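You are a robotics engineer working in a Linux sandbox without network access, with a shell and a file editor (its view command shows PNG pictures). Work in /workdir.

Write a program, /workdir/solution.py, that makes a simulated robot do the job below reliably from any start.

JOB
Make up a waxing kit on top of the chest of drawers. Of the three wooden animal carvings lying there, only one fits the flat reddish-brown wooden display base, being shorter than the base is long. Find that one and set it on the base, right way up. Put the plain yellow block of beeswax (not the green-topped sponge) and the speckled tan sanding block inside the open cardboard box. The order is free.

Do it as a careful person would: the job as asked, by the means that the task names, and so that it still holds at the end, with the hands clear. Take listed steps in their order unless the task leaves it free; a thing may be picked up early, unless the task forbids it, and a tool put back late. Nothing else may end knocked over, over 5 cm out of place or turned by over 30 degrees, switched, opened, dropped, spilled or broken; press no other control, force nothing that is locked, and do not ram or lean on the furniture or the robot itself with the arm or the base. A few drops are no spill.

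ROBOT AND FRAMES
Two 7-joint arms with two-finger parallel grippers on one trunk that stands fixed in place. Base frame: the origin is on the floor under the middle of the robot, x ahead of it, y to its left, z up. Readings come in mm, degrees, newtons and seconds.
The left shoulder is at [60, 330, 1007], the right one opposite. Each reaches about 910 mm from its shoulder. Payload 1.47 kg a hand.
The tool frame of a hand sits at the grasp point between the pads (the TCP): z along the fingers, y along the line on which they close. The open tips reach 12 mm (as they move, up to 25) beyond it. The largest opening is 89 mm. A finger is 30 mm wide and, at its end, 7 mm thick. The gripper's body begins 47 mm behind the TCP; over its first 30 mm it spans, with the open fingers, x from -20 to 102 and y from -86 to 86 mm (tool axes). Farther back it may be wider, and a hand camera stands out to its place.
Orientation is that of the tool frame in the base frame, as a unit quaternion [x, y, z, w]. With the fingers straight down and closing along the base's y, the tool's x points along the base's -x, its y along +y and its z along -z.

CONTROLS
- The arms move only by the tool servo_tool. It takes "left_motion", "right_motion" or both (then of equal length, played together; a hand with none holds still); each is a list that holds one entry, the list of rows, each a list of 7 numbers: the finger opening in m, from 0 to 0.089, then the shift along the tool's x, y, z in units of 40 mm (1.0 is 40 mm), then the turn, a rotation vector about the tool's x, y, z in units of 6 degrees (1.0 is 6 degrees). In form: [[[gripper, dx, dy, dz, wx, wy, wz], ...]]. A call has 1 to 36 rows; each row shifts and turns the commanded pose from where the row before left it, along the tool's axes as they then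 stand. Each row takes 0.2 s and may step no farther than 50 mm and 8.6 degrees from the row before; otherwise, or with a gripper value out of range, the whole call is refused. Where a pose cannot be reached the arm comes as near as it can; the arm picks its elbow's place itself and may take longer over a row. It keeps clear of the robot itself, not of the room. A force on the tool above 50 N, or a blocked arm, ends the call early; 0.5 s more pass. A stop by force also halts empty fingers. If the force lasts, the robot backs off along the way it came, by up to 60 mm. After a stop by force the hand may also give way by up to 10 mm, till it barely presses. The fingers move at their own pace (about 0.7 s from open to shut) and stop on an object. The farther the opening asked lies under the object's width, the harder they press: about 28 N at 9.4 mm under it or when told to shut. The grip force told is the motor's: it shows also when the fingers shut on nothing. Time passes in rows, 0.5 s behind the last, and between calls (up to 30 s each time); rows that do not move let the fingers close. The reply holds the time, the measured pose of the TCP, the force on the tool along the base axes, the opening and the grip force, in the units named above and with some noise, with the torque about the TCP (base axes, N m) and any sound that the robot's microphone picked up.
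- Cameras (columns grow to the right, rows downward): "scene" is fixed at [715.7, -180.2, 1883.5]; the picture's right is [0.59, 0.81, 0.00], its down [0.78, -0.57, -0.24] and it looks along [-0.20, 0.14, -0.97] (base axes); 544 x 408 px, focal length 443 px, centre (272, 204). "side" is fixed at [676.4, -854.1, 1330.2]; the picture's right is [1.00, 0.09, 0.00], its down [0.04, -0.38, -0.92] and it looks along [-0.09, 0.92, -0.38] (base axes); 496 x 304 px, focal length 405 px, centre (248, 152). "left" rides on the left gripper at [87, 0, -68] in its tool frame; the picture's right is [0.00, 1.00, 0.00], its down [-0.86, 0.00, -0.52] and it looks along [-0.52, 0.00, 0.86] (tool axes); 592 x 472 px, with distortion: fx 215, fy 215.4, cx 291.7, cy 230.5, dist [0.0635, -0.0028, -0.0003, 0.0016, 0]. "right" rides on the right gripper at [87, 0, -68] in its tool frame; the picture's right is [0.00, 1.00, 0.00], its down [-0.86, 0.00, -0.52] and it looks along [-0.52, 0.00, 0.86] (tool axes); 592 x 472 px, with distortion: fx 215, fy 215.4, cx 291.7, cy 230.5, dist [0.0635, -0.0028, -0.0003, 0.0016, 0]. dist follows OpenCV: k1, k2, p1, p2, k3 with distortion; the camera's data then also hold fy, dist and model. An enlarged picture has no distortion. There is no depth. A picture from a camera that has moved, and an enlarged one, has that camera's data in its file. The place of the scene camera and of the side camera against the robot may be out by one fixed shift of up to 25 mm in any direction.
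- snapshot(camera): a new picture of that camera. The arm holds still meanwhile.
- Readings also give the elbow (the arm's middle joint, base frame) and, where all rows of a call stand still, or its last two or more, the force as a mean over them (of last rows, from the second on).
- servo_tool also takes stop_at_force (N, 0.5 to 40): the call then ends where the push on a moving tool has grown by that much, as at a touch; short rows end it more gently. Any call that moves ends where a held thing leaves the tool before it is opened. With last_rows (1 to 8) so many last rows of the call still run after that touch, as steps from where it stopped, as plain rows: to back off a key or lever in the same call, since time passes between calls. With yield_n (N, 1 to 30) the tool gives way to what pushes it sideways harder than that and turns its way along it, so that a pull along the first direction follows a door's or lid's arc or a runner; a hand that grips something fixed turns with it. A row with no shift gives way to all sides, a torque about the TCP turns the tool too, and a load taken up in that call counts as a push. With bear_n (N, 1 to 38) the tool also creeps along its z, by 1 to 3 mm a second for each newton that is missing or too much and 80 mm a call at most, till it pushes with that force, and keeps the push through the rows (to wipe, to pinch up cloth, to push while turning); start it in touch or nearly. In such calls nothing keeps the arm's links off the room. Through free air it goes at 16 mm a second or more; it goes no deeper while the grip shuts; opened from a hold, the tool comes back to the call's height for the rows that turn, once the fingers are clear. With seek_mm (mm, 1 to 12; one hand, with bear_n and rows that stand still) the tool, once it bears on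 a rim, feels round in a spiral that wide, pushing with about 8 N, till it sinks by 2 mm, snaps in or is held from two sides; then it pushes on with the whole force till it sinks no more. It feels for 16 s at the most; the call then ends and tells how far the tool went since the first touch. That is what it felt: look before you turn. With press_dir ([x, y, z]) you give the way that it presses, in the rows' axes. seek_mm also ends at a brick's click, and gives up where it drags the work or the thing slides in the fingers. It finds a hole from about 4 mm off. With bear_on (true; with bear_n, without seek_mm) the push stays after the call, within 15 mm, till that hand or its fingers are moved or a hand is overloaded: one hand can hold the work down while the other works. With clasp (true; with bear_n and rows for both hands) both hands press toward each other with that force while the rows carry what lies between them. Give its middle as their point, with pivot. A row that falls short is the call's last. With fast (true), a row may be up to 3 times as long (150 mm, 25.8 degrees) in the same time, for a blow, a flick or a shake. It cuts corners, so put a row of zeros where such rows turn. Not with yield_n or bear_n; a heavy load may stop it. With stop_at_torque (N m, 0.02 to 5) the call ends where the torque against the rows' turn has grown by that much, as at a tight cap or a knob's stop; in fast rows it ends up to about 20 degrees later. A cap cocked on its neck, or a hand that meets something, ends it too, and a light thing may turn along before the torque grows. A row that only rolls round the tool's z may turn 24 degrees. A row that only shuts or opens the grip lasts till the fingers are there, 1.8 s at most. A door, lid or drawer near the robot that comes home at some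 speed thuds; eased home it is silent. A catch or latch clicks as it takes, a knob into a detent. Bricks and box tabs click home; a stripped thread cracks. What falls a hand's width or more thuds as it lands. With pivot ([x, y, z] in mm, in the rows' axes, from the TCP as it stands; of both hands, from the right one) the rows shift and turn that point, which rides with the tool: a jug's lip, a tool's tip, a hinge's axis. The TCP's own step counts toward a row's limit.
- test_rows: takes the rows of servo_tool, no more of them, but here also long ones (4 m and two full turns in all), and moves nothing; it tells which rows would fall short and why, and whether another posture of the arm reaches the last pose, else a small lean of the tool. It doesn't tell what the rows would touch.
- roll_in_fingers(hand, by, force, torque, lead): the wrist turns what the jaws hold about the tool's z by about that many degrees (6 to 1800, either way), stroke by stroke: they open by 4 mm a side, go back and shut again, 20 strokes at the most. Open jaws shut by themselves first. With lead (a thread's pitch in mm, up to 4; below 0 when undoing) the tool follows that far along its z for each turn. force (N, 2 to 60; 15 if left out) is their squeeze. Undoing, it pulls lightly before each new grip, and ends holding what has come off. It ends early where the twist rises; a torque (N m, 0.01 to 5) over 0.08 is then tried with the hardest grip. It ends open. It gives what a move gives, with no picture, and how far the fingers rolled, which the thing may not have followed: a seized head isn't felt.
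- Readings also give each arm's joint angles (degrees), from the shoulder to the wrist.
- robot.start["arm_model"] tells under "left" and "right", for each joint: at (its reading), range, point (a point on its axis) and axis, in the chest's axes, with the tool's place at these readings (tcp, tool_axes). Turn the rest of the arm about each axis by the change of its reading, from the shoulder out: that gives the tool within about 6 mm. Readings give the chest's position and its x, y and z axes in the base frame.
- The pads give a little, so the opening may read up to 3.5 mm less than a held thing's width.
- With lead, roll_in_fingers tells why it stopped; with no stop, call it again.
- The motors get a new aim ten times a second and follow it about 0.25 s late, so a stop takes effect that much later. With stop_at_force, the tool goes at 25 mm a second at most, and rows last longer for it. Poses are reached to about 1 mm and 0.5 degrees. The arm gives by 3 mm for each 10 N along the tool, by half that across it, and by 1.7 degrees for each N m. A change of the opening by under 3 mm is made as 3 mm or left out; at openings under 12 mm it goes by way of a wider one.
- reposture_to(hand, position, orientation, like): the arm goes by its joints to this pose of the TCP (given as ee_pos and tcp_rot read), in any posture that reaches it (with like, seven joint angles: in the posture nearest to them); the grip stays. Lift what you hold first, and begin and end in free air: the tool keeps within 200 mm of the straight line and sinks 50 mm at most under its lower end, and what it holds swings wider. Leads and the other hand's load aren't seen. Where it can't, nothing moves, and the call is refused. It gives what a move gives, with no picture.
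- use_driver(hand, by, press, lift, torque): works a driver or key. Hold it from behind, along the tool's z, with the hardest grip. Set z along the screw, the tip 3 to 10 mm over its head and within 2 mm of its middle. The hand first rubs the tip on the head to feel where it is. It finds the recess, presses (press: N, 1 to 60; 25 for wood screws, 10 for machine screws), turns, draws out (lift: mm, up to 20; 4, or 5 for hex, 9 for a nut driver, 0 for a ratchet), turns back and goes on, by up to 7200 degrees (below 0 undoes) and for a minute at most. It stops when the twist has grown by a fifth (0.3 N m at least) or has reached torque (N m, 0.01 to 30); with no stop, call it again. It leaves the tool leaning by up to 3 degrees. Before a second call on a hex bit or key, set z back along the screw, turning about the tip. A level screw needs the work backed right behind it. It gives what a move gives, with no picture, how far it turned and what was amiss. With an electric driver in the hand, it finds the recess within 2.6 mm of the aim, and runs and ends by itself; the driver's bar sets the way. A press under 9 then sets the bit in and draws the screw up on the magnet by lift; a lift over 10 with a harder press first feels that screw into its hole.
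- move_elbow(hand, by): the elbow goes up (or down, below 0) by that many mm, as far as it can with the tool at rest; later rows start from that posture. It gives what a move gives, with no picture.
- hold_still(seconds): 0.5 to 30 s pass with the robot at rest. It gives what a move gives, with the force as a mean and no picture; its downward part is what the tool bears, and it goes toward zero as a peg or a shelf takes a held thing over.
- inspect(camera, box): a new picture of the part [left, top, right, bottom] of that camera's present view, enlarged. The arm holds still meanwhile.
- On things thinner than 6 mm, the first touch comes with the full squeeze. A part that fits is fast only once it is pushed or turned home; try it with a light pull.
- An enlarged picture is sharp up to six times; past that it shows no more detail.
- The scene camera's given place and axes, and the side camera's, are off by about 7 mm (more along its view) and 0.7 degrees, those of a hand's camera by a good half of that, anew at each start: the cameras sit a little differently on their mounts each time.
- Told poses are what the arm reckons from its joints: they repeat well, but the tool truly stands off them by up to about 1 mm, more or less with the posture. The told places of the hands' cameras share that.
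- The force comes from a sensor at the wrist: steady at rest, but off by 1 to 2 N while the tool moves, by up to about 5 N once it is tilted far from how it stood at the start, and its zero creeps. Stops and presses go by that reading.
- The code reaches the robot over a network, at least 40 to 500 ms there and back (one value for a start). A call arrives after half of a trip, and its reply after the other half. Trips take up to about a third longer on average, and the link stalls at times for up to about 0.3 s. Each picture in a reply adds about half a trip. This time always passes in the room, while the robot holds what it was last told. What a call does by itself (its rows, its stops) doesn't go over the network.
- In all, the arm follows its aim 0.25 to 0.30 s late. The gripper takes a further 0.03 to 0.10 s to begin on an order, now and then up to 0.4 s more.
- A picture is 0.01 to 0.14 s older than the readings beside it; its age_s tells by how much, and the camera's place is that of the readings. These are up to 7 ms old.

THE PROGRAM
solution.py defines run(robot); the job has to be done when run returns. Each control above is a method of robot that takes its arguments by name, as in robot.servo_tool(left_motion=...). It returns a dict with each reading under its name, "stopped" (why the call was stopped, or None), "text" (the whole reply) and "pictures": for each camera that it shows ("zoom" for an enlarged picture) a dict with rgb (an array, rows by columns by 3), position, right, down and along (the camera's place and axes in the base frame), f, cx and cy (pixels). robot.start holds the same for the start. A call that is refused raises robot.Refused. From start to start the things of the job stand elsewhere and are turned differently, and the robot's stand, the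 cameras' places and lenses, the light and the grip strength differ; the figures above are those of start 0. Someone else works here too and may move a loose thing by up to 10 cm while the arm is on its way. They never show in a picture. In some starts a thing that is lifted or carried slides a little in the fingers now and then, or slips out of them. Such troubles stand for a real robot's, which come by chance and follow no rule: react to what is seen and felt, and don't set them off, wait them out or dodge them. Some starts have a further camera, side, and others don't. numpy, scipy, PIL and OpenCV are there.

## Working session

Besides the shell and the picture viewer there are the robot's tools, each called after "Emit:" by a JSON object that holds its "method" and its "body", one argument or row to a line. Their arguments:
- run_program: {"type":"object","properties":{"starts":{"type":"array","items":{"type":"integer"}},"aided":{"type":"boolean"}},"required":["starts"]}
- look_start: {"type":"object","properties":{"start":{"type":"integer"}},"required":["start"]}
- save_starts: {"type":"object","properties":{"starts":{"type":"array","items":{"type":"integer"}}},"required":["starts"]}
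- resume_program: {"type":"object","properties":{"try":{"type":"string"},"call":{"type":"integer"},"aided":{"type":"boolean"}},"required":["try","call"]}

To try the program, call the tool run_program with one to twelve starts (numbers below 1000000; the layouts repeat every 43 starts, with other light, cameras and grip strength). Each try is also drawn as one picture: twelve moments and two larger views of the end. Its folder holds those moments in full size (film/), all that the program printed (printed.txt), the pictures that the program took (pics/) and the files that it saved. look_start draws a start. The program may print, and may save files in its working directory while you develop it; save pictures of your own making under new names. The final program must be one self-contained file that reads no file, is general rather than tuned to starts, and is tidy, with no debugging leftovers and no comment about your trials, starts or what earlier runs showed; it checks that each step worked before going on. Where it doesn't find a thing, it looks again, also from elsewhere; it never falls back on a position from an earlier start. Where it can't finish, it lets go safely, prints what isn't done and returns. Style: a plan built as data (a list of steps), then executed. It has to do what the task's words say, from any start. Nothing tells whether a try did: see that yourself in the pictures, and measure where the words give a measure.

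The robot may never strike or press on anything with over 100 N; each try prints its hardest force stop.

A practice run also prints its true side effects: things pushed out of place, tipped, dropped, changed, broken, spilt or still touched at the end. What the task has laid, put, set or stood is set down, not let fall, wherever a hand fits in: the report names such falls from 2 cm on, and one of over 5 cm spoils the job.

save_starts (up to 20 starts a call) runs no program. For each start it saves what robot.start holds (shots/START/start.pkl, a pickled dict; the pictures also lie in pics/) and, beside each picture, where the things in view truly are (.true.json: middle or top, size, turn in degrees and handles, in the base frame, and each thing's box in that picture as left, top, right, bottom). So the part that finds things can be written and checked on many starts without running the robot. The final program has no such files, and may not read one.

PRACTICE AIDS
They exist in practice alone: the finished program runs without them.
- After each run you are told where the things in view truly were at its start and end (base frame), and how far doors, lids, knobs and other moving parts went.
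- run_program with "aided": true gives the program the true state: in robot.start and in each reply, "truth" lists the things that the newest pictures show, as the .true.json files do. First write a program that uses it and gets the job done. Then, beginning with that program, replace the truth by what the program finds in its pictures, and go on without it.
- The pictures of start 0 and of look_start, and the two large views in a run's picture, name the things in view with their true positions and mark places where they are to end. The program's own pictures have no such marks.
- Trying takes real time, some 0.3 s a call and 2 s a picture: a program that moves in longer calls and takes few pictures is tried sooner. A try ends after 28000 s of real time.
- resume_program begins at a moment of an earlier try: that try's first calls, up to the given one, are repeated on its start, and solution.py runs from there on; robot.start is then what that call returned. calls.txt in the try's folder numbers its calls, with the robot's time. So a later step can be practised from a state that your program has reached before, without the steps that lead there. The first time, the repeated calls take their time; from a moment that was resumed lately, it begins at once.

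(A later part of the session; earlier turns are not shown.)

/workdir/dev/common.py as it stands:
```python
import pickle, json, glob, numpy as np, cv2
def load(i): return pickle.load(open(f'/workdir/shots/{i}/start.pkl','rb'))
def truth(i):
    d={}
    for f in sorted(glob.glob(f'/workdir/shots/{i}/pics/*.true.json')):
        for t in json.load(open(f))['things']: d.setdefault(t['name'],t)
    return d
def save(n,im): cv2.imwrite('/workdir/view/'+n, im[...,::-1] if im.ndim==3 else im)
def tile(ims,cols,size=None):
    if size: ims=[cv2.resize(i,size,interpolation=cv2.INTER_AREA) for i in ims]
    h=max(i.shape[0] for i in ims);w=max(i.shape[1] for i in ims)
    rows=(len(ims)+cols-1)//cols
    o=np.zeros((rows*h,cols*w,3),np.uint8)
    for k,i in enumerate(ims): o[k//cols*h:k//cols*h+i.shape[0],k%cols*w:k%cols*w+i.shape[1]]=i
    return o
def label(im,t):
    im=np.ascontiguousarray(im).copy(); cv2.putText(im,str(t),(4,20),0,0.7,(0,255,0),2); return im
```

View /workdir/view/scene0.png

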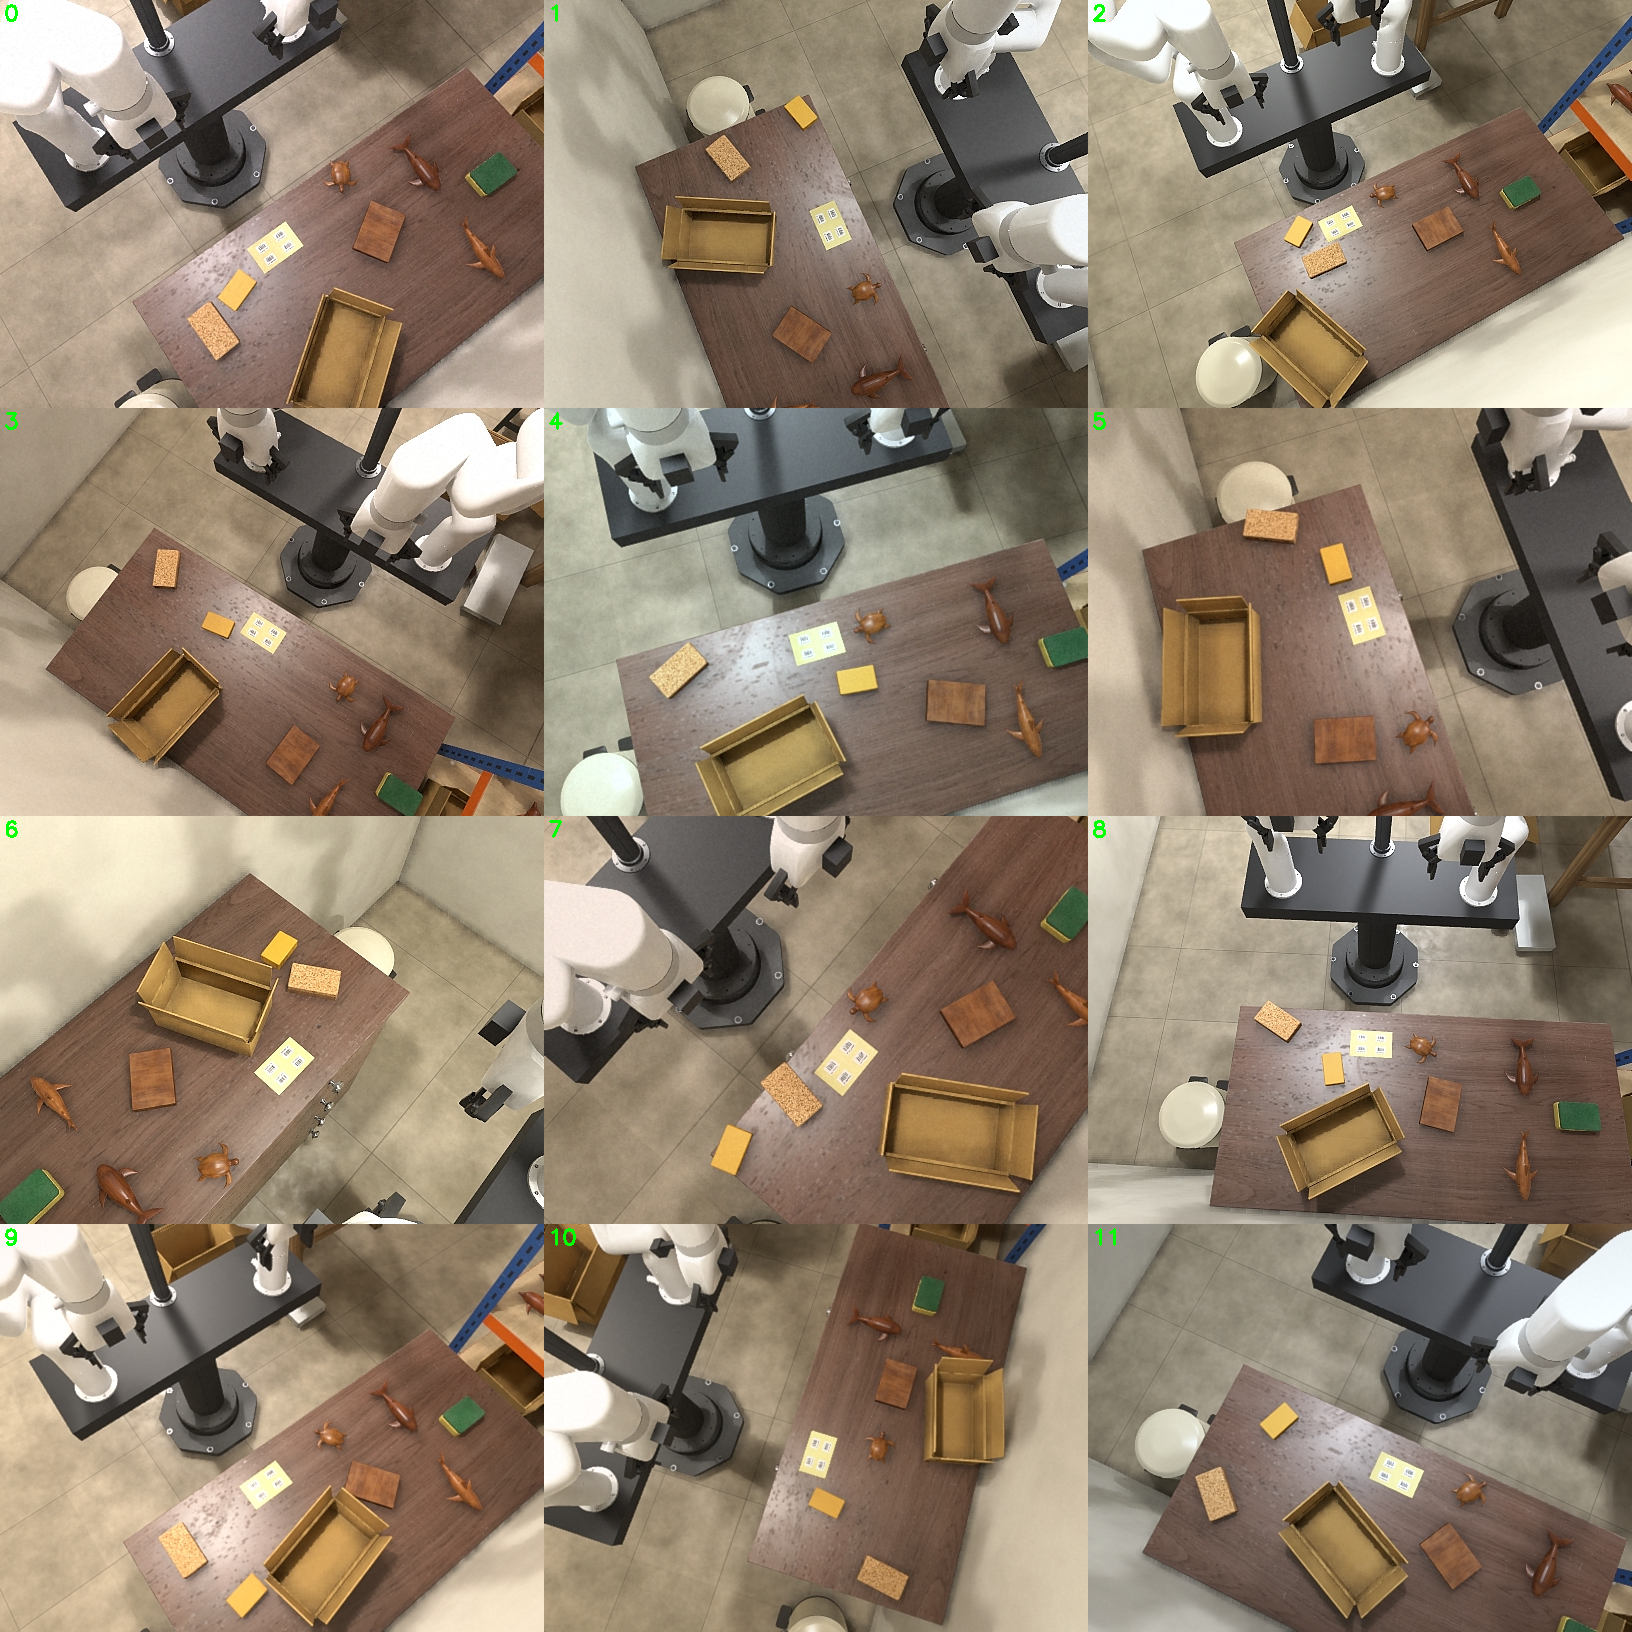

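```bash
cd /workdir/dev; python3 -c "
from common import *
for i in range(43):
    t=truth(i)
    def f(n):
        if n not in t: return '        --        '
        o=t[n]; c=o.get('centre',o.get('top')); return '%4d %4d %4d |'%(c[0],c[1],o['yaw'])
    print('%2d'%i,'T',f('wooden turtle carving'),'B',f('sanded display base'),'W',f('beeswax block'),'S',f('sanding block'),'X',f('small mailer box'),'C',f('pasteboard of price labels'), 'side' in load(i)['pictures'])
print(set(n for i in range(43) for n in truth(i)))
"
```

```text
 0 T  541  139  -35 | B  700  126   31 | W  618 -212  -72 | S  658 -303    2 | X  854 -121  124 | C  588  -87    0 | True
 1 T  575  112  178 | B  761  145   33 | W  541 -374  106 | S  762 -335  106 | X  832 -142  -27 | C  588  -73    0 | True
 2 T  565   30 -105 | B  730  115    0 | W  559 -241  126 | S  666 -211   87 | X  850 -325   24 | C  588 -125    0 | True
 3 T  594  294   -2 | B  812  266  -95 | W  639  -86  100 | S  586 -302   29 | X  872  -59  171 | C  588   28    0 | True
 4 T  581   87  -82 | B  792  205  -22 | W  689   19   84 | S  564 -337  -63 | X  793 -184  -79 | C         --         True
 5 T  555  176 -156 | B  697  145 -104 | W  607 -203  -92 | S  714 -327  -24 | X  882  -60   76 | C         --         True
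 6 T  596  137 -127 | B  812  108   53 | W  832 -294  -81 | S  719 -286   32 | X  827  -81 -157 | C         --         True
 7 T  545   48 -104 | B  727  162  -21 | W  526 -333  108 | S  547 -185  -10 | X  802  -55   30 | C  588  -71    0 | True
 8 T  642  125   60 | B  785  172   79 | W  712 -102 -169 | S  594 -257 -121 | X  878  -67  119 | C         --         True
 9 T  637   81 -148 | B  793   81  125 | W  814 -304   99 | S  651 -365  180 | X  849 -124  -78 | C         --         True
10 T  784    2   93 | B  780  179    0 | W  695 -174  172 | S  876 -303  171 | X  942  124  103 | C  638  -61    0 | True
11 T  552  157  143 | B  704  170  151 | W  592 -319  158 | S  806 -372 -133 | X  777  -57   66 | C  588  -14    0 | True
12 T  566  101   65 | B  782  115   69 | W  629 -246    4 | S  800 -376  -28 | X  858 -165 -179 | C  588 -136    0 | True
13 T  588  123 -153 | B  745  137   57 | W  574 -236   41 | S  751 -368   80 | X  819  -85  -22 | C         --         True
14 T  371  393  135 | B  475  681  -36 | W  766  206   51 | S  732  336   10 | X  608  502   72 | C  491  341   45 | True
15 T  589  127   34 | B  785  156 -101 | W  751 -261  -13 | S  646 -310  104 | X  853  -83 -151 | C  588  -64    0 | True
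16 T  541  116  123 | B  729  149  117 | W  571 -389 -152 | S  803 -284  -25 | X  811  -95  134 | C  588  -61    0 | True
17 T  629  251 -101 | B  813  231  156 | W  574 -233  145 | S  558 -365  169 | X  869   19 -131 | C  588   22    0 | True
18 T  688  197  -28 | B  858  180 -110 | W  783   21   38 | S  643 -268    7 | X  892 -232 -111 | C         --         True
19 T  642  143 -121 | B  792  139  -43 | W  710   -6  106 | S  679 -388 -148 | X  853 -278  -98 | C  620  -70    0 | True
20 T  556  154   74 | B  750  152   10 | W  633 -218 -147 | S  741 -323 -167 | X  834  -91  132 | C  588  -93    0 | True
21 T  595   40 -103 | B  819  143   81 | W  734 -139  128 | S  762 -381  -89 | X  878 -145   99 | C         --         True
22 T  627  -20  -53 | B  794   88   59 | W  747 -434  166 | S  724 -341  170 | X  836 -136  -24 | C  588 -151    0 | True
23 T  578   35  -88 | B  765  119   -7 | W  755 -382  139 | S  606 -366  -60 | X  787 -180  -84 | C  588 -131    0 | True
24 T  591   90  -97 | B  781  184  -20 | W  649 -189  180 | S  731 -353  -39 | X  848   22  174 | C  588  -50    0 | True
25 T  602  181  134 | B  730  165    0 | W  594 -285 -173 | S  769 -267 -142 | X  845  -41  101 | C         --         True
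26 T  565   78  -69 | B  798  215  -84 | W  748 -213 -139 | S  631 -313  -57 | X  846  -53  174 | C  588  -41    0 | True
27 T  579    5  128 | B  785   81 -140 | W  747 -393  153 | S  559 -346  136 | X  854 -198 -139 | C         --         True
28 T  532  161   94 | B  826  182  -61 | W  613 -123  -61 | S  776 -264   32 | X  855  -49    3 | C  548  -20    0 | True
29 T  604    6 -151 | B  780  105    0 | W  652 -236  166 | S  598 -388 -163 | X  831 -113   48 | C  638 -135    0 | True
30 T  625   80  -97 | B  758  112 -154 | W  653 -252    1 | S  641 -366  -31 | X  849 -139  172 | C         --         True
31 T  563   -7  -57 | B  730   47    0 | W  611 -291  157 | S  689 -416   91 | X  823 -189 -137 | C  588 -193    0 | True
32 T  358  513   92 | B  463  725   54 | W  531  443  -39 | S  721  208  114 | X  771  520  -39 | C  437  409   45 | True
33 T  542   66  -78 | B  804  163  -11 | W  533 -253   41 | S  656 -247   24 | X  852 -162 -126 | C  560  -70    0 | True
34 T  655  123 -107 | B  816  149   90 | W  673 -218 -145 | S  850 -271 -177 | X  864  -67 -131 | C         --         True
35 T  590  104   95 | B  842   94  138 | W  640 -368  -31 | S  895 -401 -125 | X  767 -151  -93 | C         --         True
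36 T  592   95   21 | B  796   77  166 | W  520 -184   83 | S  582 -324   88 | X  726 -145   87 | C  588 -151    0 | True
37 T  601  223   11 | B  748  197 -145 | W  541 -206  153 | S  689 -365   83 | X  825  -94 -135 | C         --         True
38 T  595   54  176 | B  791  159  -25 | W  747  -98   49 | S  596 -395   53 | X  848 -275   33 | C  603  -70    0 | True
39 T  575  204  127 | B  827  171  -80 | W  733 -316 -174 | S  586 -194  164 | X  836  -88  107 | C  635  -20    0 | True
40 T  628  160  -22 | B  811  150  113 | W  764  -55 -113 | S  659 -376   15 | X  827 -260   93 | C  638  -85    0 | True
41 T  610  162  138 | B  778  148   76 | W  749 -291   83 | S  562 -340  -90 | X  888  -96  -81 | C         --         True
42 T  588  173   60 | B  765  186  146 | W  556 -267 -168 | S  756 -302    4 | X  792  -42   22 | C  588  -25    0 | True
{'small mailer box front long flap', 'shark price label', 'small mailer box first short flap', 'turtle price label', 'sanding block', 'small mailer box back long flap', 'beeswax block', 'small mailer box second short flap', 'top chest drawer', 'pasteboard of price labels', 'whale price label', 'dolphin price label', 'sanded display base', 'wooden stock whale carving', 'wooden stock dolphin carving', 'wooden turtle carving', 'small mailer box'}
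```

```bash
mkdir -p /workdir/dev/src; cd /workdir/dev; cat > opt.py <<'EOF'
import numpy as np
from scipy.spatial.transform import Rotation as Rot
from scipy.optimize import differential_evolution
def frame(xyz=(0,0,0),yaw=0,pitch=0,roll=0):
    T=np.eye(4);T[:3,:3]=Rot.from_euler('ZYX',[yaw,pitch,roll],degrees=True).as_matrix();T[:3,3]=xyz;return T
DOWN=np.diag([1.,-1,-1,1])
def app(T,P): return P@T[:3,:3].T+T[:3,3]
def tip(w): return -29.9+55*np.cos(np.arcsin((w/2-9)/55))
def line(pts,step=3):
    pts=np.array(pts,float);o=[]
    for a,b in zip(pts,pts[1:]): o+=list(np.linspace(a,b,int(np.linalg.norm(b-a)/step)+2))
    return np.array(o)
def hand(w):
    th=np.arcsin((w/2-9)/55);t=tip(w);h=w/2;e=th+np.radians(27);P=[]
    for sx in(1,-1):
      for sy in(1,-1):
        L=[[(15,h,t),(15,h+7,t),(15,h+7,t-9),(13,h+17,t-46)],[(0,h+7,t),(15,h+7,t)],
           [(7,h+15,t-12),(7,h+31,t-57),(6.5,35+56.4*np.sin(e),-90.9+56.4*np.cos(e)),(6.5,45,-95)],
           [(25,40,-48),(38,35,-155),(27,27,-175)],[(20,52,-60),(20,52,-120)]]
        for l in L:P+=list(line(l)*[sx,sy,1])
    for sy in(1,0,-1):
        P+=list(line([(76,12,-82),(95,12,-68),(110,12,-88),(91,12,-101)])*[1,sy,1])
        P+=list(line([(-32,17,-86),(-56,17,-86),(-56,17,-123)])*[1,sy,1])
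        P+=list(line([(-25,17,-48),(-38,17,-155),(-42,17,-230)])*[1,sy,1])
    return np.array(P)
def block(s):
    l,w,h=s[0]/2,s[1]/2,s[2]
    return np.r_[line([(l,w,0),(l,-w,0),(-l,-w,0),(-l,w,0),(l,w,0)]),line([(l,w,h),(l,-w,h),(-l,-w,h),(-l,w,h),(l,w,h)])]
def solids(fl=(10,10,8,8)):
    S=[]
    for k,(yaw,d,half,zp,pv) in enumerate([(90,60,104,79,65),(-90,60,104,79,65),(0,105,59,74,110),(180,105,59,74,110)]):
        F=frame(yaw=yaw)
        S.append((F@frame((d+1.5,0,(zp-3)/2)),np.array([1.5,half+4,(zp-3)/2])))
        S.append((F@frame((pv,0,zp),0,fl[k])@frame((0,0,31)),np.array([1.5,half,31])))
    return S
def clear(P,S):
    o=[]
    for T,h in S:
        q=np.abs((P-T[:3,3])@T[:3,:3])-h
        o.append((np.linalg.norm(np.maximum(q,0),axis=1)+np.minimum(q.max(1),0)).min())
    return min(o)
SAND=(110,62,30);WAX=(80,50,25)
def grasp(s,al,off,ov): return frame((off,0,s[2]-ov),0,-al)@DOWN@frame((0,0,-tip(s[1])))
S=solids()
HS={s:hand(s[1]+4) for s in(SAND,WAX)};BS={s:block(s) for s in(SAND,WAX)}
def ev(s,u,v,phi,al,off,ov=13,dz=0):
    B=frame((u,v,dz),phi);H=app(B@grasp(s,al,off,ov),HS[s])
    return clear(H,S),clear(app(B,BS[s]),S),B,H
if __name__=='__main__':
  for s in(SAND,WAX):
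    for al in(5,10,15,20,25,30):
        for dz in (0,8):
            r=differential_evolution(lambda x:-min(ev(s,x[0],x[1],x[2],al,x[3],dz=dz)[:2]),[(-50,50),(-15,15),(20,70),(-25,25)],seed=0,maxiter=25,popsize=10,polish=False)
            print(s,al,dz,np.round(r.x,1),round(-r.fun,1))
EOF
time python3 opt.py; python3 -c "
from common import *
for i in (0,1,4):
  for n,t in truth(i).items():
    if 'flap' in n: print(t)
for i in range(43,60): print(i,truth(i)['sanding block']['centre']==truth(i-43)['sanding block']['centre'],end=' ')
"
```

```text
(110, 62, 30) 5 0 [25.4  9.7 59.1 17.2] -0.8
(110, 62, 30) 5 8 [-27.4  -0.1  37.7   7. ] 0.2
(110, 62, 30) 10 0 [ 1.1  0.7 40.1 11.4] -0.1
(110, 62, 30) 10 8 [-18.5   0.7  38.9  13.7] 0.5
(110, 62, 30) 15 0 [-17.    1.6  45.5  15.6] -0.5
(110, 62, 30) 15 8 [-34.6   0.2  39.3  20.7] 1.0
(110, 62, 30) 20 0 [36.9  5.9 44.9 16.4] -0.5
(110, 62, 30) 20 8 [-37.5   0.6  40.1  24. ] 0.2
(110, 62, 30) 25 0 [29.6  3.9 44.9 24.3] -0.5
(110, 62, 30) 25 8 [28.   4.2 43.8 22.6] -0.5
(110, 62, 30) 30 0 [27.8 -3.1 20.8  8.4] -0.9
(110, 62, 30) 30 8 [42.8 -1.9 21.4  5.5] -0.9
(80, 50, 25) 5 0 [-17.8   5.3  70.   20.5] 8.5
(80, 50, 25) 5 8 [ 1.8  2.7 69.9 24.6] 8.4
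(80, 50, 25) 10 0 [11.6  8.1 69.9 23.8] 4.1
(80, 50, 25) 10 8 [35.8  6.2 38.9  3.3] 3.1
(80, 50, 25) 15 0 [-37.    3.7  41.1  14.2] 3.2
(80, 50, 25) 15 8 [-6.9  5.3 41.5 11.7] 4.8
(80, 50, 25) 20 0 [-15.    6.9  44.   16.8] 4.4
(80, 50, 25) 20 8 [14.3  2.1 43.9 22.9] 6.6
(80, 50, 25) 25 0 [23.8  9.5 44.2 20.2] 2.8
(80, 50, 25) 25 8 [-8.8  4.8 42.  24.7] 4.5
(80, 50, 25) 30 0 [ 21.7   7.4  29.1 -19.7] -1.0
(80, 50, 25) 30 8 [-16.2  14.8  37.8  14. ] 0.9
{'name': 'small mailer box first short flap', 'centre': [730.0, -90.0, 969.0], 'handles': [[727.0, -89.0, 992.0]], 'moves': 'turns', 'axis': [-0.45, -0.89, 0.0], 'pivot': [734.0, -92.0, 937.0], 'now': 98.0, 'shut_open': [0.0, 110.0], 'box': [202, 311, 245, 346]}
43 True 44 True 45 True 46 True 47 True 48 True 49 True 50 True 51 True 52 True 53 True 54 True 55 True 56 True 57 True 58 True 59 True 
real	0m28.286s
user	0m27.468s
sys	0m0.172s
```

```bash
cd /workdir/dev; python3 - <<'EOF'
import re
s=open('opt.py').read()
s=s.replace("S.append((F@frame((d+1.5,0,(zp-3)/2)),np.array([1.5,half+4,(zp-3)/2])))","S.append((F@frame((d+50,0,(zp-3)/2)),np.array([50,half+54,(zp-3)/2])))")
s=s.replace("@frame((0,0,31)),np.array([1.5,half,31])))","@frame((48.5,0,31)),np.array([50,half+30,31])))")
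s=s[:s.index("if __name__")]
open('opt.py','w').write(s)
EOF
cat > opt2.py <<'EOF'
from opt import *
from scipy.optimize import minimize
for s,us in((SAND,(-38,38)),(WAX,(-55,55))):
  for u in us:
    for al in(0,5,10,15,20,25):
        f=lambda x:-min(ev(s,u,x[0],x[1],al,x[2])[:2])+max(0,abs(x[2])-s[0]/5)
        r=min((minimize(f,x0,method='Nelder-Mead',options=dict(initial_simplex=np.r_[[x0],np.array(x0)+np.eye(3)*5])) for x0 in([0,40,0],[2,45,15],[3,55,15])),key=lambda r:r.fun)
        print(s,u,al,'v,phi,off',np.round(r.x,1),np.round(ev(s,u,r.x[0],r.x[1],al,r.x[2])[:2],1))
EOF
time python3 opt2.py; python3 -c "
from common import *
import collections
d=collections.defaultdict(list)
for i in range(60):
  for n,t in truth(i).items():
    if 'flap' in n: d[n].append(t['now'])
for n in d: print(n,sorted(set(d[n])))
"
```

```text
(110, 62, 30) -38 0 v,phi,off [-1.4 35.8  2.5] [-2.4  1.2]
(110, 62, 30) -38 5 v,phi,off [ 3.  37.4  1.9] [-1.3 -1.1]
(110, 62, 30) -38 10 v,phi,off [ 0.7 39.5 12.6] [0.2 0.3]
(110, 62, 30) -38 15 v,phi,off [ 0.  40.4 20.5] [0.7 0.7]
(110, 62, 30) -38 20 v,phi,off [ 0.  43.5 22. ] [-0.3 -0.3]
(110, 62, 30) -38 25 v,phi,off [ 1.5 45.  22. ] [-2.3 -2.3]
(110, 62, 30) 38 0 v,phi,off [  4.6  39.9 -14. ] [-3.6 -3.6]
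(110, 62, 30) 38 5 v,phi,off [ 2.8 40.6 -2.5] [-2.1 -2.1]
(110, 62, 30) 38 10 v,phi,off [ 0.3 41.6 10.3] [-0. -0.]
(110, 62, 30) 38 15 v,phi,off [ 0.  40.4 20.5] [0.7 0.7]
(110, 62, 30) 38 20 v,phi,off [ 0.  43.5 22. ] [-0.3 -0.3]
(110, 62, 30) 38 25 v,phi,off [ 1.5 45.  22. ] [-2.3 -2.3]
(80, 50, 25) -55 0 v,phi,off [-0.7 34.6  1.2] [-1.1  2.9]
(80, 50, 25) -55 5 v,phi,off [ 0.5 36.3  5.7] [-0.  3.]
(80, 50, 25) -55 10 v,phi,off [-0.9 38.4 14.7] [1.3 3.1]
(80, 50, 25) -55 15 v,phi,off [ 4.7 43.1 16. ] [-4.   3.7]
(80, 50, 25) -55 20 v,phi,off [ 9.9 46.9 16. ] [-9.5  3.8]
(80, 50, 25) -55 25 v,phi,off [ 9.9 54.9 16. ] [-14.6   3. ]
(80, 50, 25) 55 0 v,phi,off [ -7.6  54.3 -15.6] [-4.8  5.3]
(80, 50, 25) 55 5 v,phi,off [  4.4  48.8 -16. ] [-2.7  4.8]
(80, 50, 25) 55 10 v,phi,off [ 14.2  42.5 -13.9] [0.4 0.4]
(80, 50, 25) 55 15 v,phi,off [11.4 44.6 -1.2] [2.7 2.7]
(80, 50, 25) 55 20 v,phi,off [ 9.6 46.  10.9] [4.2 4.2]
(80, 50, 25) 55 25 v,phi,off [11.8 43.8 16. ] [2.5 2.5]
small mailer box first short flap [98.0]
small mailer box back long flap [100.0]
small mailer box second short flap [102.0]
small mailer box front long flap [104.0]
real	0m18.585s
user	0m18.386s
sys	0m0.061s
```

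```bash
cd /workdir/dev; cat > opt3.py <<'EOF'
from opt import *
from scipy.optimize import minimize
def gap(B,other,s): return clear(app(B,BS[s]),[(other@frame((0,0,15)),np.array([55,31,15]))])
for name,u,sg in(('A',-40,1),('B',40,-1)):
  hs,bs,Bs,_=ev(SAND,u,0,40,15,20); print(name,'sand',hs,bs)
  for al in(5,10,15,20):
    for sign in (1,):
      def parts(x):
        h,b,B,H=ev(WAX,x[0],x[1],x[2],al,x[3])
        g=min(gap(B,Bs,WAX),clear(app(Bs,BS[SAND]),[(B@frame((0,0,12)),np.array([40,25,12.5]))]))
        return h,b,g,clear(H,[(Bs@frame((0,0,15)),np.array([55,31,15]))])
      def f(x):
        h,b,g,hh=parts(x); return -min(g,hh,3*h+3,3*b+3)+max(0,abs(x[3])-16)
      r=min((minimize(f,x0,method='Nelder-Mead',options=dict(initial_simplex=np.r_[[x0],np.array(x0)+np.eye(4)*4])) for x0 in([sg*58,0,40,0],[sg*60,5,45,10],[sg*60,-5,55,5],[sg*60,-8,35,5])),key=lambda r:r.fun)
      print('  wax al',al,'u,v,phi,off',np.round(r.x,1),'hand,wall,gap,hand-sand',np.round(parts(r.x),1))
EOF
time python3 opt3.py
```

```text
A sand 0.1136300943669113 0.8993037305520204
  wax al 5 u,v,phi,off [ 56.9  -0.1  52.2 -13.5] hand,wall,gap,hand-sand [-2.7  3.9  9.7 -5.2]
  wax al 10 u,v,phi,off [56.4  0.2 51.4 -1.5] hand,wall,gap,hand-sand [-1.3  4.1  9.  -1. ]
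  wax al 15 u,v,phi,off [53.8  4.4 48.   8.5] hand,wall,gap,hand-sand [0.1 5.9 3.4 3.4]
  wax al 20 u,v,phi,off [56.9  4.5 47.2 14.5] hand,wall,gap,hand-sand [0.8 2.6 5.4 9.8]
B sand -0.6892838109349881 0.8993037305519991
  wax al 5 u,v,phi,off [-58.3  -1.9  38.3   6.5] hand,wall,gap,hand-sand [-0.6 -0.2  4.5  1.1]
  wax al 10 u,v,phi,off [-51.4   7.4  38.5   6.2] hand,wall,gap,hand-sand [-1.6  6.7  7.5 -1.8]
  wax al 15 u,v,phi,off [-43.3  12.5  42.3   6.9] hand,wall,gap,hand-sand [-1.7  2.1  7.1 -4. ]
  wax al 20 u,v,phi,off [-45.9   7.4  46.   15.9] hand,wall,gap,hand-sand [-1.9  6.5  5.3 -3.7]
real	0m13.398s
user	0m13.158s
sys	0m0.063s
```

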